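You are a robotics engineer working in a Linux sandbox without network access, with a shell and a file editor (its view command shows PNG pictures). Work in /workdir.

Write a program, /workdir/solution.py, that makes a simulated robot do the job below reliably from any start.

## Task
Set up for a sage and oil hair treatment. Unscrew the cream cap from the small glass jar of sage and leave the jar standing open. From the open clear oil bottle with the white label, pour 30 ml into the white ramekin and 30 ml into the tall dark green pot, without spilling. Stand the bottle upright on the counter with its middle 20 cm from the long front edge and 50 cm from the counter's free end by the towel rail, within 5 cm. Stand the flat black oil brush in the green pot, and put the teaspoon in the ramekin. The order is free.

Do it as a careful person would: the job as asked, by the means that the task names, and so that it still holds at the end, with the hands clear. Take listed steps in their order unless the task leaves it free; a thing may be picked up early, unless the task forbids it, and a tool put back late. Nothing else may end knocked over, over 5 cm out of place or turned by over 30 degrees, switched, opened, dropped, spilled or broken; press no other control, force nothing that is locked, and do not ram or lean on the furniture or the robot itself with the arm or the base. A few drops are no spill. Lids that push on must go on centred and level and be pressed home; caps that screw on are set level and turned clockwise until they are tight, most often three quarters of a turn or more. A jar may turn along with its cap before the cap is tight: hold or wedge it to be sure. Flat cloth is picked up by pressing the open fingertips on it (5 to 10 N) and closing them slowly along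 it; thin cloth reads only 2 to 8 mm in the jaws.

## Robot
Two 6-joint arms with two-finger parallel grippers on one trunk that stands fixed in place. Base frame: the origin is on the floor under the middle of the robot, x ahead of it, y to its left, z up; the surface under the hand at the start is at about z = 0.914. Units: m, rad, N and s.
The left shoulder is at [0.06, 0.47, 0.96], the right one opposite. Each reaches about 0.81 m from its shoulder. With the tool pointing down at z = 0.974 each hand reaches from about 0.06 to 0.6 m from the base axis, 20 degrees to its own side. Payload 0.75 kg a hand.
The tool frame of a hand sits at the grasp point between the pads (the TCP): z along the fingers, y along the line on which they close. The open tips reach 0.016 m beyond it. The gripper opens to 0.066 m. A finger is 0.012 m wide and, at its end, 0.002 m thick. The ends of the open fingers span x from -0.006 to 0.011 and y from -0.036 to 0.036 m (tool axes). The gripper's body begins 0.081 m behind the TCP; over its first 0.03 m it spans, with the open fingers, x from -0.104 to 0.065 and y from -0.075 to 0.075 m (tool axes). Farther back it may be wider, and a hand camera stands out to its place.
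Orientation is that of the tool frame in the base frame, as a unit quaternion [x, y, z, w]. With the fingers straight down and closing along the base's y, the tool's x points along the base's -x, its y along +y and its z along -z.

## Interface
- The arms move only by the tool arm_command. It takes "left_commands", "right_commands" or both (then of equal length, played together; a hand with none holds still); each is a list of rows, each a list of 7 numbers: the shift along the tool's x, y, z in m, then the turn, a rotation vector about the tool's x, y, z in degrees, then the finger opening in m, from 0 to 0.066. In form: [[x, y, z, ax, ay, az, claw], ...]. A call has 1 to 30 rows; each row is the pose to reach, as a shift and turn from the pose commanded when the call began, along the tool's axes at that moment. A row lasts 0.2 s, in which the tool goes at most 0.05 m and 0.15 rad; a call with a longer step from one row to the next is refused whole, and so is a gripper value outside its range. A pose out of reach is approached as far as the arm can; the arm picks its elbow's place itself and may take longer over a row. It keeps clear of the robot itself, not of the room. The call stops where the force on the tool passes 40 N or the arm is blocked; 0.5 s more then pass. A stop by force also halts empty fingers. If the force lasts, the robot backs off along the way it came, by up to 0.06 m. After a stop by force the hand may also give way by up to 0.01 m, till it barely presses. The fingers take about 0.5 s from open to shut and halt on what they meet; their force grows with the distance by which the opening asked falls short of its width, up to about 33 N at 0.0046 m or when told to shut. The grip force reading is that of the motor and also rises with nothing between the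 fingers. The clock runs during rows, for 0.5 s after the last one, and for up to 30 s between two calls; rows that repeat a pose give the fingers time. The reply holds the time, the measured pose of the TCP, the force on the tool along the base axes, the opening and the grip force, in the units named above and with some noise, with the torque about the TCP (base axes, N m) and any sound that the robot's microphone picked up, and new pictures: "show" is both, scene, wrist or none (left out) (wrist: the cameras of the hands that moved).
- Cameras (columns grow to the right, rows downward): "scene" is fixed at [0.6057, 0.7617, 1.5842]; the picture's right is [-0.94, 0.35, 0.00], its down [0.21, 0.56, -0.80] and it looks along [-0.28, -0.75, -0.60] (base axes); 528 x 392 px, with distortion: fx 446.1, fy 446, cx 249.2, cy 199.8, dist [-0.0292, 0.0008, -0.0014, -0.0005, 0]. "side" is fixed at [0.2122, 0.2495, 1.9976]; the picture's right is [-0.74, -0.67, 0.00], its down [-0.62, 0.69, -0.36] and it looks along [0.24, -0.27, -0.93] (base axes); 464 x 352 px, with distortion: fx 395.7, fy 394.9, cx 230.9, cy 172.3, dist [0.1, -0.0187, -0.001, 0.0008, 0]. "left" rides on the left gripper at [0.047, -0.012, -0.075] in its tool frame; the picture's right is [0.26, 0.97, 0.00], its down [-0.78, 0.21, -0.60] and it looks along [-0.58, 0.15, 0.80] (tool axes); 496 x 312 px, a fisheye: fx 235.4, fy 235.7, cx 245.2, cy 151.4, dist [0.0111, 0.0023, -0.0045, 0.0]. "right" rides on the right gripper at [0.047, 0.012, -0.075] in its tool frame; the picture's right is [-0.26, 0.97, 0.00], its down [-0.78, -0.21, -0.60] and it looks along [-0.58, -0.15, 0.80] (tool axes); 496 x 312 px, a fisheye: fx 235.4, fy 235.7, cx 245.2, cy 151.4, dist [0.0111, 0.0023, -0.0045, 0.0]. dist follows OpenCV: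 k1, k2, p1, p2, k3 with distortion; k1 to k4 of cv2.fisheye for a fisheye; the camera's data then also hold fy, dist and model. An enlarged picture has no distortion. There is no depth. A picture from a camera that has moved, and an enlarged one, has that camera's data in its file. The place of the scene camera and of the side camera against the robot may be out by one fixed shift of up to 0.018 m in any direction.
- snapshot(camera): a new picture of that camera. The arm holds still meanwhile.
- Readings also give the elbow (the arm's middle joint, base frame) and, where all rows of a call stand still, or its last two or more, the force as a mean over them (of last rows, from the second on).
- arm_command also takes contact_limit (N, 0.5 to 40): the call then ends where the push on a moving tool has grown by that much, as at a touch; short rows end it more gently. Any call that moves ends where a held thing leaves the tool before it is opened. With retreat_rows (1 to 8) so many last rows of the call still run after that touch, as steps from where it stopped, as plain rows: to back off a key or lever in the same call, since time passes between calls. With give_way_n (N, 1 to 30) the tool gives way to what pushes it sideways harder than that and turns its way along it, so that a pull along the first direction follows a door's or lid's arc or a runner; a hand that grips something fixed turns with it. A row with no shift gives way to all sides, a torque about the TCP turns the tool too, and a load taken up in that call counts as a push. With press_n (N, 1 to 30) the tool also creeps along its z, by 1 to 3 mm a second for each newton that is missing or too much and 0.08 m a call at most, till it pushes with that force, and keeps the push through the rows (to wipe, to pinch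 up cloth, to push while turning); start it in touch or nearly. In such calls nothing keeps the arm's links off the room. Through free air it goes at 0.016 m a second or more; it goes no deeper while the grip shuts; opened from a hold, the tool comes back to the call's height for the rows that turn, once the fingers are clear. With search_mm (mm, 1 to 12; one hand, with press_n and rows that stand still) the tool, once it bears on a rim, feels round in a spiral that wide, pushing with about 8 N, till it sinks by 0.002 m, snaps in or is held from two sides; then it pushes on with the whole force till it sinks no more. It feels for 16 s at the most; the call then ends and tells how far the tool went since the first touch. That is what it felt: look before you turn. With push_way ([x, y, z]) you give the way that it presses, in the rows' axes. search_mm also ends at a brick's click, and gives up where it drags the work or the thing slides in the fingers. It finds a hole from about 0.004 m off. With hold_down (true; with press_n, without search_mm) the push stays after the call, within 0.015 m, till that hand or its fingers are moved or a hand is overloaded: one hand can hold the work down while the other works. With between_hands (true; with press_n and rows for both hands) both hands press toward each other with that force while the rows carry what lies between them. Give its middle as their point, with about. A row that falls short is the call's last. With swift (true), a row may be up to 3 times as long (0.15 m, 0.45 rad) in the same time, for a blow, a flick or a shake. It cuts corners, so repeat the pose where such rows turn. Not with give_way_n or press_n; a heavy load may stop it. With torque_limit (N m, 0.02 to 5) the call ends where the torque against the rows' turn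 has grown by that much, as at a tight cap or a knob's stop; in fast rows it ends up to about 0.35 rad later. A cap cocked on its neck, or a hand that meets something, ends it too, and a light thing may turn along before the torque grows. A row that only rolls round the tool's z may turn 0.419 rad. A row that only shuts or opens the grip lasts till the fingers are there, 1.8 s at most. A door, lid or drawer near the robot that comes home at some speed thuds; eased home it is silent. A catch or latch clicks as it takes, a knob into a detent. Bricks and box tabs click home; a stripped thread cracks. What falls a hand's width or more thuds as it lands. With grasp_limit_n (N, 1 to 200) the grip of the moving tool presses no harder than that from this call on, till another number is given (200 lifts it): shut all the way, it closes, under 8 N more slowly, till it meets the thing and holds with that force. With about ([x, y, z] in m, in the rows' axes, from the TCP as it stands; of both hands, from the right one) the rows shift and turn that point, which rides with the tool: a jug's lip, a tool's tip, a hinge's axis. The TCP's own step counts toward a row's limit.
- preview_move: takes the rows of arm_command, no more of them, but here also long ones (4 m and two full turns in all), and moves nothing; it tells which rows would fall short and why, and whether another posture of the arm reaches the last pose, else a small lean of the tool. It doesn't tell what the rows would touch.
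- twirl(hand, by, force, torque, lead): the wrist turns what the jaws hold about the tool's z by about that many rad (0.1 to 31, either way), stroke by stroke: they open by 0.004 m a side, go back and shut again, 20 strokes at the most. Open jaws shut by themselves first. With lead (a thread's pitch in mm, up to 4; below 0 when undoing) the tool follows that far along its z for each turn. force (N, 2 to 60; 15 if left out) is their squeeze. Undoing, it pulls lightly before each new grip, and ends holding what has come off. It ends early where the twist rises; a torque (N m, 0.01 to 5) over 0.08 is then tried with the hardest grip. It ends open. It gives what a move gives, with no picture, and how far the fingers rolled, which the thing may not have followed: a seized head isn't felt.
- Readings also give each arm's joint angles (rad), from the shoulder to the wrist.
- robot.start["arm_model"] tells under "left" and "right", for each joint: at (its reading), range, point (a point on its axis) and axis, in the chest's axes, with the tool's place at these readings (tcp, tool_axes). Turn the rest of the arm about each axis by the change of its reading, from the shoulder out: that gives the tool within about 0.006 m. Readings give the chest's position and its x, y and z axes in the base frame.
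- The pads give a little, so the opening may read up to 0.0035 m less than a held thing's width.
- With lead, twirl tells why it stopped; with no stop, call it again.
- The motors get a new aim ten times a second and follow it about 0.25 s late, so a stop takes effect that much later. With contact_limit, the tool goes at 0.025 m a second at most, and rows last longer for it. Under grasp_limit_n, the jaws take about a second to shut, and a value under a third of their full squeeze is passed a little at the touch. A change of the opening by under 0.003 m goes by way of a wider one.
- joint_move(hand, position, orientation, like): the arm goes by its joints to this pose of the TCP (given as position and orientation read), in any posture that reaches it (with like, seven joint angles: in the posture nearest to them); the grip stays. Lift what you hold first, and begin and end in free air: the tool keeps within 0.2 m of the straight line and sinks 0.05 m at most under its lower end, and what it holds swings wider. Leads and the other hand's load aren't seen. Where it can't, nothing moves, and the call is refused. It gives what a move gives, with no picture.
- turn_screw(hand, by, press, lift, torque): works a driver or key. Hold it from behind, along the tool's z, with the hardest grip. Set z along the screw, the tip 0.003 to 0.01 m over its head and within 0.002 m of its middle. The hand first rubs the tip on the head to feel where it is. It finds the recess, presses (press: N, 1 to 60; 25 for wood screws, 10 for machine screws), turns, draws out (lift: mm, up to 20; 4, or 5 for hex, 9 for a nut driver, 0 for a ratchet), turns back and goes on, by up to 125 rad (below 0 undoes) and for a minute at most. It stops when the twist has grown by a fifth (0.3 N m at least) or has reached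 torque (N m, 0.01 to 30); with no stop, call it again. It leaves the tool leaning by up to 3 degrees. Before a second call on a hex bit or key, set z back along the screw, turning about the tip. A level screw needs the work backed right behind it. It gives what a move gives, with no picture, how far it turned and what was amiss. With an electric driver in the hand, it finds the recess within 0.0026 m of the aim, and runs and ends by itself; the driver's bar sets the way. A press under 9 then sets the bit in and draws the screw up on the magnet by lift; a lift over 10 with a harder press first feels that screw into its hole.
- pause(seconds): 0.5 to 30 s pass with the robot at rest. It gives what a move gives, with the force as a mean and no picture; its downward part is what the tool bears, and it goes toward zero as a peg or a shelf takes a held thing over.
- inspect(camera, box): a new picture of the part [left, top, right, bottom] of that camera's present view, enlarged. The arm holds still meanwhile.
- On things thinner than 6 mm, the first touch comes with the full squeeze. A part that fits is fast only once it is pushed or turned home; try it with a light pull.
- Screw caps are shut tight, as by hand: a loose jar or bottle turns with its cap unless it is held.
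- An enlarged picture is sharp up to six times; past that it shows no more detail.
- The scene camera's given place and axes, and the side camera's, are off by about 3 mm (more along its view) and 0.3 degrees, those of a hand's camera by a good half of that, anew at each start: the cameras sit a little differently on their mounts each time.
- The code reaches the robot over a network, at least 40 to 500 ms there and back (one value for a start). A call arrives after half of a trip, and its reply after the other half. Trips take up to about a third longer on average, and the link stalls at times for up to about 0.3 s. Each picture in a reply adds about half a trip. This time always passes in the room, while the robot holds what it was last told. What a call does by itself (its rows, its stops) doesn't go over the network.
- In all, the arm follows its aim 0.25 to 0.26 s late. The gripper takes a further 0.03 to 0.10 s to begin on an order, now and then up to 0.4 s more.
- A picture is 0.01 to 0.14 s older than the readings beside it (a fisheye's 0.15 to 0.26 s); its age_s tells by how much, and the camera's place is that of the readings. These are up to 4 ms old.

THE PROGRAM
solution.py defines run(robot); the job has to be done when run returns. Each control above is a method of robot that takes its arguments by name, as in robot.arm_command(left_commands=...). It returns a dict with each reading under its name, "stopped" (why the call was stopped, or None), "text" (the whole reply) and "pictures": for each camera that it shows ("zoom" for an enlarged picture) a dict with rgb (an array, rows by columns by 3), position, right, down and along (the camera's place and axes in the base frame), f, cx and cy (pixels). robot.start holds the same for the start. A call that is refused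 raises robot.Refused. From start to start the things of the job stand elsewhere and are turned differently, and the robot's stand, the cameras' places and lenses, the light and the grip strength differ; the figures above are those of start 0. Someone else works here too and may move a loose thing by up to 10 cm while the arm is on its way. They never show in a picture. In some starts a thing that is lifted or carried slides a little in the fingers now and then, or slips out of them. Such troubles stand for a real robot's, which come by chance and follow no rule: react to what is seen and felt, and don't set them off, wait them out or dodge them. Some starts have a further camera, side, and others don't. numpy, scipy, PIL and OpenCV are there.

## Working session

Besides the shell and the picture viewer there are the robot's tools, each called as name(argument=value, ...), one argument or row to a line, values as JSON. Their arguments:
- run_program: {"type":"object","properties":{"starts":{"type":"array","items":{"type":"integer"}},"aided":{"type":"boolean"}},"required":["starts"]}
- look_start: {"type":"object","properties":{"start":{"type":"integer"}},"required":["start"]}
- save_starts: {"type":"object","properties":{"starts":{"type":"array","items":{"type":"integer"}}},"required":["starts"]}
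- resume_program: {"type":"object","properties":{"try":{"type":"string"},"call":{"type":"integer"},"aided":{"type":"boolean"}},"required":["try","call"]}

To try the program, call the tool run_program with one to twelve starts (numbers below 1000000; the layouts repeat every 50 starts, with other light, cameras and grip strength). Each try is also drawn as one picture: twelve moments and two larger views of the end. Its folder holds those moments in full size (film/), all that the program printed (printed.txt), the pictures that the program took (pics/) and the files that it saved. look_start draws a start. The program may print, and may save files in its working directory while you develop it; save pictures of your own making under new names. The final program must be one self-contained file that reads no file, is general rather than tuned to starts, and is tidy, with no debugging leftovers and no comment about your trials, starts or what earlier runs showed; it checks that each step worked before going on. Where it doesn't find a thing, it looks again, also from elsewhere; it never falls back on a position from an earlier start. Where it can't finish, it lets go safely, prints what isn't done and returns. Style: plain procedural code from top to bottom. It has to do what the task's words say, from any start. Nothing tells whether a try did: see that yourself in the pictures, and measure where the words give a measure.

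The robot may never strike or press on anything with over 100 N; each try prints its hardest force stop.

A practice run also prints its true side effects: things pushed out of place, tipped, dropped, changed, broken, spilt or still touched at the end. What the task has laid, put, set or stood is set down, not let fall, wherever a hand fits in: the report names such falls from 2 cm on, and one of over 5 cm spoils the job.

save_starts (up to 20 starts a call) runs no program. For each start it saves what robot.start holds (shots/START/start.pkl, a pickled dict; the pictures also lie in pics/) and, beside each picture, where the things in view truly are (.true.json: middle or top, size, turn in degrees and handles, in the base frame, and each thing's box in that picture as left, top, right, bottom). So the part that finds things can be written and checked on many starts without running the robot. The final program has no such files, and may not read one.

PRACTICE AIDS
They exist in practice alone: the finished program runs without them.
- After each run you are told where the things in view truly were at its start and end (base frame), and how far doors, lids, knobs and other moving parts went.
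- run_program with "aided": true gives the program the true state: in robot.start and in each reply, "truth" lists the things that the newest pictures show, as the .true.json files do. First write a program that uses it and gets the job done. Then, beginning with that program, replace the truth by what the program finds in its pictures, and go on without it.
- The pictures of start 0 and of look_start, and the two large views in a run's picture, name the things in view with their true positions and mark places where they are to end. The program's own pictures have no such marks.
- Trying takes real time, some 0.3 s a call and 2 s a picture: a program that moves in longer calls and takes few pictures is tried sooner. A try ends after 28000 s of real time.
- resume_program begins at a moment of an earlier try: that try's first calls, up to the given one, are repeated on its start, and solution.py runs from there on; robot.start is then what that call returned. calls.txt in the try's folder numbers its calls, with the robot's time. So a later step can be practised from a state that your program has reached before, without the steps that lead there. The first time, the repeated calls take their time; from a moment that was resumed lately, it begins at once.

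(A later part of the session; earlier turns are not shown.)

run_program(
  starts=[250,251,252,253,256,260,261],
  aided=true,
)

```text
start 250: the program ran to its end; ended at 599 s after 408 calls; force stops 0; side effects: none; picture: runs/017_start250/film.png
truly, at the start (base frame, m): sage jar middle [0.553, -0.291, 0.961], turned 159.0 degrees; coconut oil bottle middle [0.503, -0.215, 0.984], turned 53.0 degrees; oil dish middle [0.494, -0.027, 0.937], turned -139.0 degrees; brush pot middle [0.404, 0.085, 0.964], turned -174.0 degrees; counter front top [0.435, -0.45, 0.914], turned -180.0 degrees; oil brush middle [0.515, 0.261, 0.918], turned -8.0 degrees; teaspoon middle [0.348, -0.034, 0.921], turned -179.0 degrees; spice jar lid middle [0.553, -0.291, 1.005], turned 159.0 degrees
truly, at the end (base frame, m): sage jar middle [0.553, -0.293, 0.961], turned 150.0 degrees; coconut oil bottle middle [0.496, -0.169, 0.984], turned 34.0 degrees; oil dish middle [0.494, -0.027, 0.937], turned -139.0 degrees; brush pot middle [0.404, 0.085, 0.964], turned -173.0 degrees; counter front top [0.435, -0.45, 0.914], turned -180.0 degrees; oil brush middle [0.397, 0.063, 1.013], turned 72.0 degrees; teaspoon middle [0.526, -0.015, 0.957], turned -159.0 degrees; spice jar lid middle [0.359, -0.202, 0.922], turned 139.0 degrees
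truly, parts that move: black clip lever turns from 0 (shut) to 34 (open) degrees: -0 at the start, -0 to -0 on the way, -0 at the end; pink clip lever turns from 0 (shut) to 34 (open) degrees: -0 at the start, -0 to -0 on the way, -0 at the end; teal clip lever turns from 0 (shut) to 34 (open) degrees: -0 at the start, -0 to -0 on the way, -0 at the end; brown claw clip wing turns from 0 (shut) to 58 (open) degrees: -0 at the start, -0 to -0 on the way, -0 at the end; curling iron clamp turns from 0 (shut) to 24 (open) degrees: -0 at the start, -0 to -0 on the way, -0 at the end; top end chest drawer slides from 0 (shut) to 455 (open) mm: 0 at the start, 0 to 0 on the way, 0 at the end; curling iron dial turns from 0 (shut) to 240 (open) degrees: 0 at the start, 0 to 0 on the way, 0 at the end
All done.

start 251: the program ran to its end; ended at 587 s after 396 calls; force stops 0; side effects: none; picture: runs/017_start251/film.png
truly, at the start (base frame, m): sage jar middle [0.423, -0.34, 0.961], turned -13.0 degrees; coconut oil bottle middle [0.448, -0.15, 0.984], turned 50.0 degrees; oil dish middle [0.438, 0.004, 0.937], turned 14.0 degrees; brush pot middle [0.45, 0.11, 0.964], turned -180.0 degrees; counter front top [0.385, -0.45, 0.914], turned -180.0 degrees; oil brush middle [0.37, 0.242, 0.918], turned 132.0 degrees; teaspoon middle [0.331, -0.131, 0.921], turned 35.0 degrees; spice jar lid middle [0.423, -0.34, 1.005], turned -13.0 degrees; hair lock middle [0.71, -0.489, 1.208]; hair lock middle [0.71, -0.478, 1.212]; hair lock middle [0.71, -0.467, 1.217]; hair lock middle [0.71, -0.5, 1.213]; hair lock middle [0.71, -0.457, 1.224]; hair lock middle [0.71, -0.511, 1.213]; hair lock middle [0.71, -0.522, 1.214]; hair lock middle [0.71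, -0.533, 1.218]
truly, at the end (base frame, m): sage jar middle [0.42, -0.341, 0.961], turned -12.0 degrees; coconut oil bottle middle [0.446, -0.168, 0.984], turned 34.0 degrees; oil dish middle [0.438, 0.004, 0.937], turned 14.0 degrees; brush pot middle [0.45, 0.113, 0.964], turned 178.0 degrees; counter front top [0.385, -0.45, 0.914], turned -180.0 degrees; oil brush middle [0.473, 0.111, 1.013], turned 174.0 degrees; teaspoon middle [0.47, -0.01, 0.957], turned 161.0 degrees; spice jar lid middle [0.338, -0.142, 0.922], turned -55.0 degrees
truly, parts that move: black clip lever turns from 0 (shut) to 34 (open) degrees: -0 at the start, -0 to -0 on the way, -0 at the end; pink clip lever turns from 0 (shut) to 34 (open) degrees: -0 at the start, -0 to -0 on the way, -0 at the end; teal clip lever turns from 0 (shut) to 34 (open) degrees: -0 at the start, -0 to -0 on the way, -0 at the end; brown claw clip wing turns from 0 (shut) to 58 (open) degrees: -0 at the start, -0 to -0 on the way, -0 at the end; curling iron clamp turns from 0 (shut) to 24 (open) degrees: -0 at the start, -0 to -0 on the way, -0 at the end; top end chest drawer slides from 0 (shut) to 455 (open) mm: 0 at the start, 0 to 0 on the way, 0 at the end; curling iron dial turns from 0 (shut) to 240 (open) degrees: 0 at the start, 0 to 0 on the way, 0 at the end; second end chest drawer slides from 0 (shut) to 455 (open) mm: 0 at the start, 0 to 0 on the way, 0 at the end
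While trying to put the teaspoon in the ramekin: the spoon has been moved.
All done.

start 252: the program ran to its end; ended at 574 s after 404 calls; force stops 0; side effects: none; picture: runs/017_start252/film.png
truly, at the start (base frame, m): sage jar middle [0.409, -0.297, 0.961], turned 73.0 degrees; coconut oil bottle middle [0.44, -0.168, 0.984], turned 41.0 degrees; oil dish middle [0.459, -0.057, 0.937], turned 68.0 degrees; brush pot middle [0.47, 0.058, 0.964], turned -164.0 degrees; counter front top [0.385, -0.5, 0.914], turned -180.0 degrees; oil brush middle [0.464, 0.208, 0.918], turned -124.0 degrees; teaspoon middle [0.334, 0.041, 0.921], turned -111.0 degrees; spice jar lid middle [0.409, -0.297, 1.005], turned 73.0 degrees; pink clip lever middle [0.62, -0.35, 0.929], turned to -0.0 degrees (shut 0.0, open 34.0); elastic hair tie middle [0.634, -0.441, 0.916]; hair lock middle [0.71, -0.507, 1.224]; hair lock middle [0.71, -0.517, 1.217]; hair lock middle [0.71, -0.528, 1.212]; sectioning clip middle [0.62, -0.35, 0.922], turned -172.0 degrees; hair lock middle [0.71, -0.539, 1.208]; hair lock middle [0.71, -0.55, 1.213]
truly, at the end (base frame, m): sage jar middle [0.407, -0.297, 0.961], turned 74.0 degrees; coconut oil bottle middle [0.448, -0.224, 0.984], turned 3.0 degrees; oil dish middle [0.459, -0.057, 0.937], turned 68.0 degrees; brush pot middle [0.47, 0.058, 0.964], turned -164.0 degrees; counter front top [0.385, -0.5, 0.914], turned -180.0 degrees; oil brush middle [0.488, 0.072, 1.013], turned -143.0 degrees; teaspoon middle [0.489, -0.047, 0.956], turned -161.0 degrees; spice jar lid middle [0.366, -0.133, 0.922], turned 30.0 degrees
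truly, parts that move: pink clip lever turns from 0 (shut) to 34 (open) degrees: -0 at the start, -0 to -0 on the way, -0 at the end; black clip lever turns from 0 (shut) to 34 (open) degrees: -0 at the start, -0 to -0 on the way, -0 at the end; teal clip lever turns from 0 (shut) to 34 (open) degrees: -0 at the start, -0 to -0 on the way, -0 at the end; curling iron clamp turns from 0 (shut) to 24 (open) degrees: -0 at the start, -0 to -0 on the way, -0 at the end; curling iron dial turns from 0 (shut) to 240 (open) degrees: 0 at the start, 0 to 0 on the way, 0 at the end; second end chest drawer slides from 0 (shut) to 455 (open) mm: 0 at the start, 0 to 0 on the way, 0 at the end; brown claw clip wing turns from 0 (shut) to 58 (open) degrees: -0 at the start, -0 to -0 on the way, -0 at the end; top end chest drawer slides from 0 (shut) to 455 (open) mm: 0 at the start, 0 to 0 on the way, 0 at the end
All done.

start 253: the program ran to its end; ended at 814 s after 530 calls; force stops 0; side effects: none; picture: runs/017_start253/film.png
truly, at the start (base frame, m): sage jar middle [0.559, -0.31, 0.961], turned -1.0 degrees; coconut oil bottle middle [0.543, -0.194, 0.984], turned 64.0 degrees; oil dish middle [0.598, -0.019, 0.937], turned -166.0 degrees; brush pot middle [0.598, 0.219, 0.964], turned -21.0 degrees; counter front top [0.485, -0.45, 0.914], turned -180.0 degrees; oil brush middle [0.465, 0.187, 0.918], turned 89.0 degrees; teaspoon middle [0.403, -0.072, 0.921], turned -11.0 degrees; spice jar lid middle [0.559, -0.31, 1.005], turned -1.0 degrees
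truly, at the end (base frame, m): sage jar middle [0.56, -0.312, 0.961], turned 1.0 degrees; coconut oil bottle middle [0.549, -0.168, 0.984], turned 63.0 degrees; oil dish middle [0.598, -0.019, 0.937], turned -166.0 degrees; brush pot middle [0.598, 0.219, 0.964], turned -21.0 degrees; counter front top [0.485, -0.45, 0.914], turned -180.0 degrees; oil brush middle [0.598, 0.196, 1.013], turned 91.0 degrees; teaspoon middle [0.583, 0.012, 0.956], turned -52.0 degrees; spice jar lid middle [0.438, -0.201, 0.922], turned -24.0 degrees
truly, parts that move: black clip lever turns from 0 (shut) to 34 (open) degrees: -0 at the start, -0 to -0 on the way, -0 at the end; pink clip lever turns from 0 (shut) to 34 (open) degrees: -0 at the start, -0 to -0 on the way, -0 at the end; teal clip lever turns from 0 (shut) to 34 (open) degrees: -0 at the start, -0 to -0 on the way, -0 at the end; brown claw clip wing turns from 0 (shut) to 58 (open) degrees: -0 at the start, -0 to -0 on the way, -0 at the end; top end chest drawer slides from 0 (shut) to 455 (open) mm: 0 at the start, 0 to 0 on the way, 0 at the end; curling iron clamp turns from 0 (shut) to 24 (open) degrees: -0 at the start, -0 to -0 on the way, -0 at the end; second end chest drawer slides from 0 (shut) to 455 (open) mm: 0 at the start, 0 to 0 on the way, 0 at the end; curling iron dial turns from 0 (shut) to 240 (open) degrees: 0 at the start, 0 to 0 on the way, 0 at the end
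All done.

start 256: the program ran to its end; ended at 750 s after 428 calls; force stops 0; side effects: none; picture: runs/017_start256/film.png
truly, at the start (base frame, m): sage jar middle [0.454, -0.375, 0.961], turned -115.0 degrees; coconut oil bottle middle [0.498, -0.23, 0.984], turned -118.0 degrees; oil dish middle [0.489, 0.039, 0.937], turned -96.0 degrees; brush pot middle [0.383, 0.09, 0.964], turned -126.0 degrees; counter front top [0.435, -0.5, 0.914], turned -180.0 degrees; oil brush middle [0.435, 0.178, 0.918], turned 1.0 degrees; teaspoon middle [0.388, -0.11, 0.921], turned 33.0 degrees; spice jar lid middle [0.454, -0.375, 1.005], turned -115.0 degrees
truly, at the end (base frame, m): sage jar middle [0.454, -0.373, 0.961], turned -115.0 degrees; coconut oil bottle middle [0.499, -0.218, 0.984], turned 88.0 degrees; oil dish middle [0.489, 0.039, 0.937], turned -96.0 degrees; brush pot middle [0.383, 0.09, 0.964], turned -126.0 degrees; counter front top [0.435, -0.5, 0.914], turned -180.0 degrees; oil brush middle [0.369, 0.072, 1.013], turned 52.0 degrees; teaspoon middle [0.52, 0.031, 0.956], turned 157.0 degrees; spice jar lid middle [0.415, -0.13, 0.922], turned -142.0 degrees
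truly, parts that move: black clip lever turns from 0 (shut) to 34 (open) degrees: -0 at the start, -0 to -0 on the way, -0 at the end; pink clip lever turns from 0 (shut) to 34 (open) degrees: -0 at the start, -0 to -0 on the way, -0 at the end; teal clip lever turns from 0 (shut) to 34 (open) degrees: -0 at the start, -0 to -0 on the way, -0 at the end; curling iron clamp turns from 0 (shut) to 24 (open) degrees: -0 at the start, -0 to -0 on the way, -0 at the end; brown claw clip wing turns from 0 (shut) to 58 (open) degrees: -0 at the start, -0 to -0 on the way, -0 at the end; second end chest drawer slides from 0 (shut) to 455 (open) mm: 0 at the start, 0 to 0 on the way, 0 at the end; curling iron dial turns from 0 (shut) to 240 (open) degrees: 0 at the start, 0 to 0 on the way, 0 at the end; top end chest drawer slides from 0 (shut) to 455 (open) mm: 0 at the start, 0 to 0 on the way, 0 at the end
All done.

start 260: the program ran to its end; ended at 650 s after 460 calls; force stops 1, the hardest at 40 N; side effects: none; picture: runs/017_start260/film.png
truly, at the start (base frame, m): sage jar middle [0.569, -0.24, 0.961], turned -40.0 degrees; coconut oil bottle middle [0.483, -0.086, 0.984], turned 170.0 degrees; oil dish middle [0.52, 0.0, 0.937], turned 180.0 degrees; brush pot middle [0.54, 0.108, 0.964], turned -12.0 degrees; counter front top [0.435, -0.45, 0.914], turned -180.0 degrees; oil brush middle [0.46, 0.224, 0.918], turned 1.0 degrees; teaspoon middle [0.402, 0.038, 0.921], turned 58.0 degrees; spice jar lid middle [0.569, -0.24, 1.005], turned -40.0 degrees
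truly, at the end (base frame, m): sage jar middle [0.571, -0.239, 0.961], turned -30.0 degrees; coconut oil bottle middle [0.495, -0.164, 0.984], turned 86.0 degrees; oil dish middle [0.52, 0.0, 0.937], turned -180.0 degrees; brush pot middle [0.54, 0.108, 0.964], turned -12.0 degrees; counter front top [0.435, -0.45, 0.914], turned -180.0 degrees; oil brush middle [0.541, 0.085, 1.013], turned 93.0 degrees; teaspoon middle [0.524, -0.033, 0.956], turned 99.0 degrees; spice jar lid middle [0.387, -0.171, 0.922], turned -107.0 degrees
truly, parts that move: black clip lever turns from 0 (shut) to 34 (open) degrees: -0 at the start, -0 to -0 on the way, -0 at the end; pink clip lever turns from 0 (shut) to 34 (open) degrees: -0 at the start, -0 to -0 on the way, -0 at the end; teal clip lever turns from 0 (shut) to 34 (open) degrees: -0 at the start, -0 to -0 on the way, -0 at the end; brown claw clip wing turns from 0 (shut) to 58 (open) degrees: -0 at the start, -0 to -0 on the way, -0 at the end; top end chest drawer slides from 0 (shut) to 455 (open) mm: 0 at the start, 0 to 0 on the way, 0 at the end; curling iron clamp turns from 0 (shut) to 24 (open) degrees: -0 at the start, -0 to -0 on the way, -0 at the end; second end chest drawer slides from 0 (shut) to 455 (open) mm: 0 at the start, 0 to 0 on the way, 0 at the end; curling iron dial turns from 0 (shut) to 240 (open) degrees: 0 at the start, 0 to 0 on the way, 0 at the end
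All done.

start 261: the program ran to its end; ended at 706 s after 486 calls; force stops 0; side effects: none; picture: runs/017_start261/film.png
truly, at the start (base frame, m): sage jar middle [0.504, -0.2, 0.961], turned 10.0 degrees; coconut oil bottle middle [0.614, -0.163, 0.984], turned -62.0 degrees; oil dish middle [0.494, 0.078, 0.937], turned 87.0 degrees; brush pot middle [0.613, -0.026, 0.964], turned 14.0 degrees; counter front top [0.535, -0.45, 0.914], turned -180.0 degrees; oil brush middle [0.617, 0.223, 0.918], turned -21.0 degrees; teaspoon middle [0.472, -0.062, 0.921], turned 56.0 degrees; spice jar lid middle [0.504, -0.2, 1.005], turned 10.0 degrees
truly, at the end (base frame, m): sage jar middle [0.502, -0.201, 0.961], turned 9.0 degrees; coconut oil bottle middle [0.593, -0.173, 0.984], turned -109.0 degrees; oil dish middle [0.494, 0.078, 0.937], turned 87.0 degrees; brush pot middle [0.612, -0.032, 0.964], turned 10.0 degrees; counter front top [0.535, -0.45, 0.914], turned -180.0 degrees; oil brush middle [0.608, -0.009, 1.013], turned -81.0 degrees; teaspoon middle [0.514, 0.051, 0.956], turned 118.0 degrees; spice jar lid middle [0.514, -0.289, 0.922], turned -45.0 degrees
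truly, parts that move: black clip lever turns from 0 (shut) to 34 (open) degrees: -0 at the start, -0 to -0 on the way, -0 at the end; pink clip lever turns from 0 (shut) to 34 (open) degrees: -0 at the start, -0 to -0 on the way, -0 at the end; teal clip lever turns from 0 (shut) to 34 (open) degrees: -0 at the start, -0 to -0 on the way, -0 at the end; top end chest drawer slides from 0 (shut) to 455 (open) mm: 0 at the start, 0 to 0 on the way, 0 at the end; curling iron clamp turns from 0 (shut) to 24 (open) degrees: -0 at the start, -0 to -0 on the way, -0 at the end; brown claw clip wing turns from 0 (shut) to 58 (open) degrees: -0 at the start, -0 to -0 on the way, -0 at the end; second end chest drawer slides from 0 (shut) to 455 (open) mm: 0 at the start, 0 to 0 on the way, 0 at the end; curling iron dial turns from 0 (shut) to 240 (open) degrees: 0 at the start, 0 to 0 on the way, 0 at the end
While trying to stand the brush in the pot: the brush has been moved.
All done.
```

```bash
cd /workdir; python3 dev/judge.py 017; grep -vE "^[0-9]+ [0-9]+s [0-9]+c Lg_brush:[0-3].[0-9] Lstow:0.[0-9] All done" v/o1.txt | cut -c1-150; for r in runs/017*; do echo $r; grep POURED $r/trace.txt | sed -E 's/.*POURED (.).* want ([0-9.]+) got ([-0-9.]+) sum ([0-9.]+) left [0-9.]+ e (\S+) miss (\S+)/\1 \2>\3 e\5/' | tr '\n' '|'; echo; done
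```

```text
017_start250 bottle 4 tilt 0 | brush 23 z1.013 | spoon 34 z0.957 | cap z0.922 | jar 2 | F 30 | {'ramekin': 30.1, 'pot': 31.2} True
017_start251 bottle 4 tilt 0 | brush 23 z1.013 | spoon 35 z0.957 | cap z0.922 | jar 3 | F 31 | {'ramekin': 31.7, 'pot': 29.9} True
      [167 p73 t276] PRINT While trying to put the teaspoon in the ramekin: the spoon has been moved.
017_start252 bottle 4 tilt 0 | brush 23 z1.013 | spoon 32 z0.956 | cap z0.922 | jar 2 | F 30 | {'ramekin': 30.4, 'pot': 30.3} True
017_start253 bottle 2 tilt 0 | brush 23 z1.013 | spoon 34 z0.956 | cap z0.922 | jar 2 | F 31 | {'ramekin': 38.0, 'pot': 29.3} True
      [266 p93 t440] REPLY arm_command right hand out of reach, approached as far as the arm can: row 12 (row 12: the arm can't take that pose from this posture; short by 0.015
017_start256 bottle 2 tilt 0 | brush 23 z1.013 | spoon 32 z0.956 | cap z0.922 | jar 2 | F 32 | {'ramekin': 28.5, 'pot': 29.3} True
017_start260 bottle 8 tilt 0 | brush 23 z1.013 | spoon 33 z0.956 | cap z0.922 | jar 2 | F 39 | {'ramekin': 31.5, 'pot': 31.0} True
      [184 p72 t299] REPLY arm_command left hand out of reach, approached as far as the arm can: row 17 (row 17: the arm is stretched; short by 0.014 m and 0.07 rad)
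      [190 p75 t305] REPLY arm_command stopped in row 1 (left hand): the force on the tool passed its limit at 40 N (the readings are from after the stop); the commanded pose i
017_start261 bottle 8 tilt 0 | brush 23 z1.013 | spoon 34 z0.956 | cap z0.922 | jar 2 | F 38 | {'ramekin': 29.2, 'pot': 29.8} True
      [422 p139 t624] PRINT While trying to stand the brush in the pot: the brush has been moved.
5 57s 12c Lg_brush:1.4 Lset_aside:0.4 Lg_brush:0.1 Lstow:0.0 All done. 
6 50s 14c Lg_brush:2.3 Lset_aside:0.4 Lg_brush:0.2 Lstow:0.0 All done. 
16 51s 14c Lg_brush:3.4 Lset_aside:0.4 Lg_brush:0.1 Lstow:0.0 All done. 
21 49s 10c Lg_brush:0.4 Lset_aside:0.3 Lg_brush:0.2 Lstow:0.0 All done. 
26 52s 14c Lg_brush:1.4 Lset_aside:0.8 Lg_brush:0.5 Lstow:0.0 All done. 
32 58s 10c Lg_brush:1.9 Lset_aside:0.5 Lg_brush:0.2 Lstow:0.0 All done. 
40 55s 13c Lg_brush:2.0 Lset_aside:0.5 Lg_brush:0.2 Lstow:0.0 All done. 
runs/017_start250
r 18.6>19.4 e0.04|r 6.6>7.3 e0.12|r 3.3>3.4 e0.14|p 18.6>15.8 e-0.06|p 8.8>6.7 e-0.30|p 4.7>8.8 e0.12|
runs/017_start251
r 18.6>16.0 e-0.20|r 8.7>6.7 e-0.42|r 4.6>3.8 e-0.52|r 3.5>5.2 e-0.46|p 18.6>15.1 e-0.72|p 9.3>8.2 e-0.82|p 4.2>3.7 e-0.88|p 3.0>2.9 e-0.90|
runs/017_start252
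r 18.6>15.3 e-0.24|r 9.1>9.0 e-0.26|r 3.5>3.8 e-0.24|r 1.8>0.3 e-0.50|r 1.5>1.9 e-0.44|p 18.6>17.2 e-0.54|p 8.0>7.4 e-0.60|p 3.4>2.8 e-0.70|p 2.7>3.0 e-0.66|
runs/017_start253
r 18.6>16.9 e-0.12|r 8.1>7.3 e-0.20|r 3.6>0.9 e-0.62|r 3.1>0.2 e-1.10|r 2.9>0.3 e-1.54|r 4.5>1.0 e-2.06|r 3.4>11.4 e-1.38|p 18.6>29.3 e-0.96|
runs/017_start256
r 18.6>19.6 e0.06|r 6.4>7.1 e0.12|r 3.3>1.8 e-0.10|p 18.6>18.7 e-0.10|p 7.0>7.2 e-0.08|p 4.2>3.5 e-0.18|
runs/017_start260
r 18.6>20.3 e0.10|r 6.0>6.5 e0.14|r 3.2>1.5 e-0.12|r 1.7>3.2 e0.04|p 18.6>16.2 e-0.12|p 8.6>7.4 e-0.26|p 4.0>3.4 e-0.34|p 3.0>4.0 e-0.38|
runs/017_start261
p 18.6>19.3 e0.04|p 6.6>7.5 e0.14|p 3.2>2.9 e0.10|r 18.6>18.0 e0.06|r 7.5>7.9 e0.10|r 4.1>3.3 e-0.02|
```

```bash
cd /workdir; ls; wc -l src/*.py; cat src/a_geom.py src/b_move.py
```

```text
__pycache__
dev
pics
runs
shots
solution.py
src
start0
v
  298 src/a_geom.py
  157 src/b_move.py
  236 src/c_see.py
  329 src/d_find.py
  173 src/e_oil.py
  230 src/f_look.py
  554 src/g_task.py
 1977 total
"""Sets up a sage and oil hair treatment with two arms."""
from types import SimpleNamespace

import cv2
import numpy as np
from scipy.optimize import least_squares
from scipy.sparse.csgraph import dijkstra
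from scipy.spatial.transform import Rotation

S = SimpleNamespace()
HANDS = ("right", "left")
OTHER = {"right": "left", "left": "right"}
VESSELS = ("ramekin", "pot")
COUNTER = 0.914
OPEN = 0.066
UP = np.array([0.0, 0.0, 1.0])


class GiveUp(Exception):
    """A step cannot be finished."""


# ---------------------------------------------------------------- geometry

def spin(axis, angle):
    """Poses that turn by the given angles about the x (0), y (1) or z (2) axis."""
    angle = np.asarray(angle, float)
    out = np.zeros(angle.shape + (4, 4))
    i, j = (axis + 1) % 3, (axis + 2) % 3
    out[..., axis, axis] = out[..., 3, 3] = 1
    out[..., i, i] = out[..., j, j] = np.cos(angle)
    out[..., j, i] = np.sin(angle)
    out[..., i, j] = -np.sin(angle)
    return out


def shift(x, y=None, z=None):
    vector = np.asarray(x, float) if y is None else np.stack(np.broadcast_arrays(x, y, z), -1)
    out = np.zeros(vector.shape[:-1] + (4, 4)) + np.eye(4)
    out[..., :3, 3] = vector
    return out


def twist(vector):
    """The pose with this shift (first three numbers) and rotation vector (last three)."""
    out = shift(vector[:3])
    out[:3, :3] = Rotation.from_rotvec(vector[3:]).as_matrix()
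    return out


def untwist(pose):
    return np.r_[pose[:3, 3], Rotation.from_matrix(pose[:3, :3]).as_rotvec()]


def apply(pose, points):
    return np.asarray(points) @ np.swapaxes(pose[..., :3, :3], -1, -2) + pose[..., None, :3, 3]


def combos(*values):
    return [v.ravel() for v in np.meshgrid(*values, indexing="ij")]


def wrap(angle):
    return (angle + np.pi) % (2 * np.pi) - np.pi


inv = np.linalg.inv
norm = np.linalg.norm
rad = np.radians
LEVEL_TOOL = spin(1, np.pi / 2)


def aim(yaw, pitch, roll=0.0):
    """Tool orientation: heading, pitch below the horizon and roll about the fingers."""
    return spin(2, yaw) @ spin(1, pitch) @ spin(0, roll) @ LEVEL_TOOL


# ---------------------------------------------------------------- arm model

SHOULDER = {"left": np.array([0.06, 0.47, 0.96]), "right": np.array([0.06, -0.47, 0.96])}
JOINT_SIGN = {"left": np.array([-1, 1, 1, -1, 1, -1]), "right": np.ones(6)}
UPPER_ARM, FOREARM, HAND_LENGTH = (0.0596, 0.0, 0.3), 0.3, 0.1997
LOWEST = np.array([-3.05, -1.81, 0.04, -3.05, -1.83, -3.05])
HIGHEST = np.array([3.05, 1.22, 3.10, 3.05, 2.19, 3.05])
READY = rad([0, -35, 100, 0, 100, 0])


def links(origin, q):
    """Poses of the elbow, the wrist and the tool at the joint angles q."""
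    q = np.asarray(q)
    elbow = shift(origin) @ spin(2, q[..., 0]) @ spin(1, q[..., 1]) @ shift(UPPER_ARM)
    wrist = elbow @ spin(1, q[..., 2] - np.pi / 2) @ shift(FOREARM, 0, 0) @ spin(0, q[..., 3])
    tool = wrist @ spin(1, q[..., 4]) @ spin(0, q[..., 5]) @ shift(HAND_LENGTH, 0, 0) @ LEVEL_TOOL
    return elbow, wrist, tool


def solve_links(origin, pose):
    """Both wrist postures (first axis) that give the tool poses; NaN where out of reach."""
    w = pose[..., :3, 3] - HAND_LENGTH * pose[..., :3, 2] - origin
    a, b, d = norm(UPPER_ARM), FOREARM, norm(w, axis=-1)
    with np.errstate(invalid="ignore"):
        rise = np.arctan2(w[..., 2], norm(w[..., :2], axis=-1)) + np.arccos((a * a + d * d - b * b) / (2 * a * d))
        dip = np.pi - np.arccos((a * a + b * b - d * d) / (2 * a * b)) - rise
    q1 = np.arctan2(w[..., 1], w[..., 0])
    q2 = np.pi / 2 - rise - np.arctan2(UPPER_ARM[0], UPPER_ARM[2])
    rest = spin(1, -dip) @ spin(2, -q1) @ pose @ LEVEL_TOOL.T
    bend = np.arccos(np.clip(rest[..., 0, 0], -1, 1))
    return np.stack([np.stack([q1, q2, dip - q2 + np.pi / 2, np.arctan2(s * rest[..., 1, 0], -s * rest[..., 2, 0]),
                               s * bend, np.arctan2(s * rest[..., 0, 1], s * rest[..., 0, 2])], -1) for s in (1, -1)])


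def joints(hand):
    return np.array(S.reply[hand + "_joint angles"])[[0, 1, 3, 4, 5, 6]] * JOINT_SIGN[hand]


def read_pose(hand):
    pose = shift(S.reply[hand + "_position"])
    pose[:3, :3] = Rotation.from_quat(S.reply[hand + "_orientation"]).as_matrix()
    return pose


def true_links(hand, q):
    """Where the links truly are at the readings q, by the calibration."""
    error = S.error[hand]
    return links(SHOULDER[hand] + error[6:], q + error[:6])


def tool_pose(hand, q=None):
    return true_links(hand, joints(hand) if q is None else q)[2]


def postures(hand, pose):
    """The readings, for both wrist postures, at which the tool truly has these poses."""
    error = S.error[hand]
    return solve_links(SHOULDER[hand] + error[6:], pose) - error[:6]


def nearest(options, like):
    return options[np.nan_to_num(np.abs(options - like).sum(-1), nan=99).argmin()]


def within_limits(q, margin=rad(5)):
    return ((q > LOWEST + margin) & (q < HIGHEST - margin)).all(-1) & (q[..., 2] > rad(20) + margin)


def strain(q):
    """How awkward postures are: stretched, close to a joint's end or with a straight wrist."""
    near_end = np.maximum(0, 1 - np.minimum(q - LOWEST, HIGHEST - q) / rad(25))
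    stretched = np.maximum(0, (rad(50) - q[..., 2]) / rad(20))
    straight = np.maximum(0, 1 - np.abs(q[..., 4]) / rad(22))
    cost = (near_end ** 2).sum(-1) + stretched ** 2 + 2 * straight ** 2 + 0.2 * np.maximum(0, np.abs(q[..., 3]) - 1.6)
    return np.where(within_limits(q), cost, np.inf)


# ---------------------------------------------------------------- room to move

BODY_BALLS = np.array([(x, y, -0.088, 0.019) for x in (-0.007, 0.007) for y in np.linspace(-0.062, 0.062, 6)]
                      + [(0.052, y, -0.082, 0.014) for y in (-0.012, 0.012)]
                      + [(x, y, z, 0.017) for x, z in ((-0.098, -0.11), (-0.075, -0.123)) for y in (-0.009, 0.009)]
                      + [(0.005, 0, -0.11, 0.028), (-0.025, 0, -0.115, 0.026), (-0.05, 0, -0.125, 0.018),
                         (0, 0, -0.16, 0.038), (0, 0, -0.2, 0.038)])
FOREARM_BALLS = np.array([(-d, 0, 0.005, 0.042) for d in (0.05, 0.1, 0.16, 0.23, 0.3)])
UPPER_ARM_BALLS = np.array([(0, 0, 0, 0.068), (-0.05, 0, 0, 0.068)] + [(-0.06, 0, -0.04 * k, 0.045) for k in range(1, 9)])


def finger_balls(gap):
    """Balls (x, y, z, radius in the tool frame) that cover the fingers."""
    stations = ((0.014, 0.002, 0.0, 0.002), (0.002, 0.005, 0.001, 0.004), (-0.012, 0.008, 0.002, 0.007),
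                (-0.03, 0.013, 0.003, 0.011), (-0.05, 0.019, 0.005, 0.013), (-0.068, 0.009, 0.005, 0.013))
    return np.array([(0.001 + x, side * (gap / 2 + inner + radius), z, radius) for side in (-1, 1)
                     for z, half_width, inner, radius in stations for x in (-half_width, half_width)])


def arm_balls(hand, q, gap, load=None):
    """Centres and radii of the balls that cover the forearm, the hand and its load (name, pose in the tool)."""
    _, wrist, tool = true_links(hand, q)
    balls = np.vstack([BODY_BALLS, finger_balls(gap)] + ([placed_balls(*load)] if load else []))
    centres = np.concatenate([apply(wrist, FOREARM_BALLS[:, :3]), apply(tool, balls[:, :3])], -2)
    return centres, np.r_[FOREARM_BALLS[:, 3], balls[:, 3]]


def room_clearance(centres, radii, excused):
    """The least distance of the balls from the counter, the things on it and the clutter at its back.

    `excused` tells, for a thing or the counter, which of the balls may touch it.
    """
    x, y, z = np.moveaxis(centres - COUNTER * UP, -1, 0)
    free = np.minimum(np.minimum(S.edge + 0.43 - x, np.maximum(S.edge + 0.31 - x, z - 0.04)), z + 0.04)
    free = np.minimum(free, np.maximum(z, np.maximum(S.edge - x, y - S.end)) + excused.get("counter", 0))
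    for name in S.place:
        for px, py, radius, top in posts(name):
            side, over = np.hypot(x - px, y - py) - radius, z - top
            distance = np.hypot(np.maximum(side, 0), np.maximum(over, 0)) + np.minimum(np.maximum(side, over), 0)
            free = np.minimum(free, distance + excused.get(name, 0))
    return (free - radii).min(-1)


def clearance(hand, q, gap, load=None, touch=()):
    """The room round the arm at the readings q. Its load may touch what `touch` names; its fingers too, but no vessel."""
    centres, radii = arm_balls(hand, q, gap, load)
    past_body = np.arange(len(radii)) - len(FOREARM_BALLS) - len(BODY_BALLS)
    free = room_clearance(centres, radii, {name: past_body >= (name in VESSELS) * len(finger_balls(gap)) for name in touch})
    others, other_radii = arm_balls(OTHER[hand], joints(OTHER[hand]), OPEN)
    for other, radius in zip(others[::3], other_radii[::3]):
        free = np.minimum(free, (norm(centres - other, axis=-1) - radii).min(-1) - radius - 0.015)
    return free


def rate_postures(hand, poses, gap, load=None, touch=()):
    """The cost of each option, which is a run of tool poses, in both wrist postures, and the readings for them."""
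    q = postures(hand, poses)
    cost = strain(q).max(-1) + 4 * np.maximum(0, np.abs(np.diff(q, axis=-2)).max((-1, -2), initial=0) - 0.6)
    cost += 0.05 * np.abs(q[..., 0, :] - joints(hand)).sum(-1)
    usable = cost < 10
    room = clearance(hand, q[usable], gap, load, touch).min(-1)
    cost[usable] += np.where(room > 0.002, (np.maximum(0, 0.025 - room) / 0.01) ** 2, np.inf)
    cost[~usable] = np.inf
    return cost, q


def cheaper(cost, q):
    return cost.min(0), np.where((cost[0] <= cost[1])[:, None, None], q[0], q[1])


def rate(*arguments):
    return cheaper(*rate_postures(*arguments))


def between(qa, qb, step=0.04):
    """Postures from qa to qb. While the wrist passes through straight, the other joints rest."""
    corners = [qa, qb]
    if qa[4] * qb[4] < 0:
        middle = qa + (qb - qa) * qa[4] / (qa[4] - qb[4])
        corners[1:1] = [middle + np.eye(6)[4] * np.clip(q[4], -0.25, 0.25) for q in (qa, qb)]
    return np.vstack([np.linspace(a, b, int(np.abs(b - a) @ [1, 1, 1, 0.5, 0.5, 0.3] / step) + 2)
                      for a, b in zip(corners, corners[1:])])


def find_route(hand, start, goal, gap, load=None, margin=0.025):
    """Joint waypoints from start to goal that keep clear of the room and keep a round load nearly upright."""
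    upright = load[1][:3, 2] if load and load[0] in ROUND else None
    ends = np.array([start, goal])
    end_poses = tool_pose(hand, ends)
    end_room = clearance(hand, ends, gap, load)

    def fits(q):
        poses = tool_pose(hand, q)
        away = norm(poses[:, None, :3, 3] - end_poses[:, :3, 3], axis=-1)
        need = np.minimum(margin, (end_room - 0.003 + 0.15 * away).min(-1))
        good = (clearance(hand, q, gap, load) > need) & (q[:, 2] > min(rad(32), ends[:, 2].min()) - 0.01)
        if upright is not None:
            good &= poses[:, 2, :3] @ upright > min(np.cos(rad(30)), (end_poses[:, 2, :3] @ upright).min() - 0.05)
        return good

    if fits(between(start, goal)).all():
        return [goal]
    random = np.random.default_rng(0)
    for count, spread in ((150, 0.04), (300, 0.07), (600, 0.1)):
        mix = np.clip(random.uniform(-0.3, 1.3, (count, 1)), 0, 1)
        poses = tool_pose(hand, start + (mix if upright is None else mix.round()) * (goal - start))
        places = end_poses[0, :3, 3] + mix * (end_poses[1, :3, 3] - end_poses[0, :3, 3])
        places += random.normal(0, spread, (count, 3)) * [1, 1, 0] + random.uniform(0, 3 * spread, (count, 1)) * UP
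        poses = spin(2, random.normal(0, 8 * spread, count)) @ poses @ spin(1, random.normal(0, 0.15, count))
        poses[:, :3, 3] = places
        nodes = postures(hand, poses).reshape(-1, 6)
        nodes = nodes[within_limits(nodes) & (np.abs(nodes[:, 4]) > 0.25)]
        nodes = np.vstack([ends, nodes[fits(nodes)]])
        cost = norm((nodes[:, None] - nodes) * [1, 1, 1, 0.4, 0.5, 0.25], axis=-1) + 0.08
        checked = set()
        for _ in range(3 * count):
            lengths, before = dijkstra(cost, indices=0, return_predecessors=True)
            if np.isinf(lengths[1]):
                break
            route = [1]
            while route[0]:
                route.insert(0, before[route[0]])
            for a, b in zip(route, route[1:]):
                if (a, b) not in checked and not fits(between(nodes[a], nodes[b])).all():
                    cost[a, b] = cost[b, a] = np.inf
                    break
                checked.add((a, b))
            else:
                return list(nodes[route[1:]])
    return None


def straight(hand, q, pose, step=0.006):
    """Joint waypoints that take the tool from the readings q along a straight line to the pose."""
    first = tool_pose(hand, q)
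    change = untwist(inv(first) @ pose)
    count = int(max(norm(change[:3]) / step, norm(change[3:]) / (8 * step))) + 1
    path = []
    for k in range(1, count + 1):
        q = nearest(postures(hand, first @ twist(change * k / count)), q)
        if not within_limits(q, 0):
            raise GiveUp("a straight move is out of reach")
        path.append(q)
    return path


# ---------------------------------------------------------------- moving

DEAD_BAND = rad([0.1, 0.8, 0.45, 0.05, 0.15, 0.1])


def call(control, **arguments):
    reply = getattr(S.robot, control)(**arguments)
    if "left_position" in reply:
        S.reply = reply
    return reply


def sag(q):
    """How far the joints rest from their command under the arm's own weight."""
    elbow, wrist, _ = links(np.zeros(3), q)
    reach = norm(elbow[:2, 3]) * np.sign(q[1] + 0.2) + 0.9 * norm(wrist[:2, 3])
    return rad([0, 1.9 * reach, 0.1, 0, 0.4 * np.cos(q[1] + q[2] + q[4] - np.pi / 2), 0])


def restart_command(hand):
    """The robot has made the measured pose its commanded one."""
    S.command[hand] = joints(hand)
    S.pull[hand] = np.clip(sag(joints(hand)) / DEAD_BAND, -1, 1)


def send(hand, commands, claw, **options):
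    """Sends joint commands as tool rows. Tells whether they all ran as asked."""
    S.claw[hand] = claw
    poses = [links(SHOULDER[hand], S.command[hand])[2]]
    rows = []
    for command in commands:
        last = rows[-1] if rows else S.command[hand]
        change = untwist(inv(poses[-1]) @ links(SHOULDER[hand], command)[2])
        for part in np.linspace(last, command, int(max(norm(change[:3]) / 0.042, norm(change[3:]) / 0.125)) + 2)[1:]:
            rows.append(part)
            poses.append(links(SHOULDER[hand], part)[2])
    for first in range(0, len(rows), 30):
        steps = [untwist(inv(poses[first]) @ pose) for pose in poses[first + 1:first + 31]]
        for last, step in zip(steps, steps[1:]):
            if last[3:] @ step[3:] < -1:
                step[3:] *= 1 - 2 * np.pi / norm(step[3:])
        table = [[*map(float, step[:3]), *map(float, np.degrees(step[3:])), float(claw)] for step in steps]
        reply = call("arm_command", **{hand + "_commands": table}, **options)
        if reply["stopped"] or "out of reach" in reply["text"]:
            restart_command(hand)
            return False
        S.command[hand] = rows[first + len(steps) - 1]
    return True


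def follow(hand, path, claw=None, **options):
    """Leads the joints through the readings in path, making up for their sag and friction."""
    here = joints(hand)
    lead = S.command[hand] - here + sag(here) - S.pull[hand] * DEAD_BAND
    commands = []
    for q in [here] * (len(path) > 1) + list(path):
        step = (path[0] if q is here else q) - here
        S.pull[hand] = np.where(np.abs(step) > rad(0.03), np.sign(step), S.pull[hand])
        commands.append(q + lead - sag(q) + S.pull[hand] * DEAD_BAND)
        here = q
    return send(hand, commands, S.claw[hand] if claw is None else claw, **options)


def settle(hand, goal, tolerance=0.0012, rounds=6):
    """Corrects the joints until the tool is where the readings `goal` put it."""
    for _ in range(rounds):
        here = joints(hand)
        miss = untwist(inv(tool_pose(hand, goal)) @ tool_pose(hand))
        if norm(miss[:3]) < tolerance and norm(miss[3:]) < 6 * tolerance:
            return True
        wanted = np.where(np.abs(goal - here) > tolerance * np.array([1, 1, 1.3, 2.5, 2.5, 2.5]), goal, here)
        follow(hand, [wanted])
        stuck = (wanted != here) & (np.abs(joints(hand) - here) < 0.3 * np.abs(wanted - here))
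        S.pull[hand] = S.pull[hand] * np.where(stuck, 0.7, 1)
    return norm(untwist(inv(tool_pose(hand, goal)) @ tool_pose(hand))[:3]) < 4 * tolerance


def paced(hand, start, route, speed):
    """The route as one posture per row, at about this tool speed and eased at its ends."""
    fine = np.vstack([between(a, b, 0.01) for a, b in zip([start] + route, route)])
    poses = tool_pose(hand, fine)
    turns = norm(np.diff(poses[:, :3, :3], axis=0), axis=(1, 2)) / np.sqrt(2)
    effort = np.maximum.reduce([norm(np.diff(poses[:, :3, 3], axis=0), axis=1), 0.3 * turns,
                                0.2 * np.abs(np.diff(fine, axis=0)).max(1)])
    along = np.r_[0, np.cumsum(effort + 1e-9)]
    count = int(along[-1] / (0.2 * speed)) + 3
    pace = np.minimum(np.minimum(np.arange(1, count + 1), np.arange(count, 0, -1)), 3)
    marks = along[-1] * np.cumsum(pace) / pace.sum()
    return list(np.stack([np.interp(marks, along, column) for column in fine.T], -1))


def travel(hand, goal, claw=None, tolerance=0.004):
    """Takes the arm through free space to the readings `goal`."""
    gap = S.reply[hand + "_finger_gap"] if claw is None else claw
    load = S.held.get(hand)
    for attempt in range(4):
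        route = find_route(hand, joints(hand), goal, gap, load)
        if route is None:
            raise GiveUp(f"the {hand} arm finds no free way")
        done = follow(hand, paced(hand, joints(hand), route, (0.13 if load else 0.18) / (1 + attempt)), claw)
        check_grip(hand)
        if done:
            settle(hand, goal, tolerance)
            if np.abs(joints(hand) - goal).max() < rad(6):
                return
    raise GiveUp(f"the {hand} arm is held up")


def glide(hand, pose, step=0.008, tolerance=0.0015, rounds=6):
    """Moves the tool in a straight line to the pose."""
    for _ in range(3):
        path = straight(hand, joints(hand), pose, step)
        done = follow(hand, path)
        check_grip(hand)
        if done:
            return settle(hand, path[-1], tolerance, rounds)
    return False


def touch_down(hand, pose):
    """Lowers the tool from just above the pose in small steps, until something bears it."""
    glide(hand, shift(0, 0, 0.01) @ pose, step=0.004, rounds=3)
    stalls = 0
    for _ in range(12):
        before = tool_pose(hand)
        follow(hand, straight(hand, joints(hand), shift(0, 0, -0.003) @ before))
        height = tool_pose(hand)[2, 3]
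        stalls = stalls + 1 if before[2, 3] - height < 0.001 else 0
        if stalls > 2 or (stalls and S.reply[hand + "_contact_force"][2] > 11) or height < pose[2, 3] - 0.012:
            return


def roll_to(hand, angle, speed=35):
    """Turns the last joint alone to this reading, at so many degrees a second."""
    for _ in range(3):
        here = joints(hand)
        steps = np.linspace(0, angle - here[5], int(abs(angle - here[5]) / rad(speed) / 0.2) + 2)[1:]
        done = follow(hand, list(here + np.outer(steps, np.eye(6)[5])))
        check_grip(hand)
        if done:
            return


def fingers(hand, claw):
    for _ in range(3):
        if send(hand, [S.command[hand]] * 2, claw):
            break
    return S.reply[hand + "_finger_gap"]


def check_grip(hand):
    if hand in S.held and S.reply[hand + "_finger_gap"] < 0.35 * WIDTH[S.held[hand][0]]:
        name, grip = S.held.pop(hand)
        S.lost[name] = tool_pose(hand) @ grip
        raise GiveUp(f"the {name} slipped out of the fingers")
```

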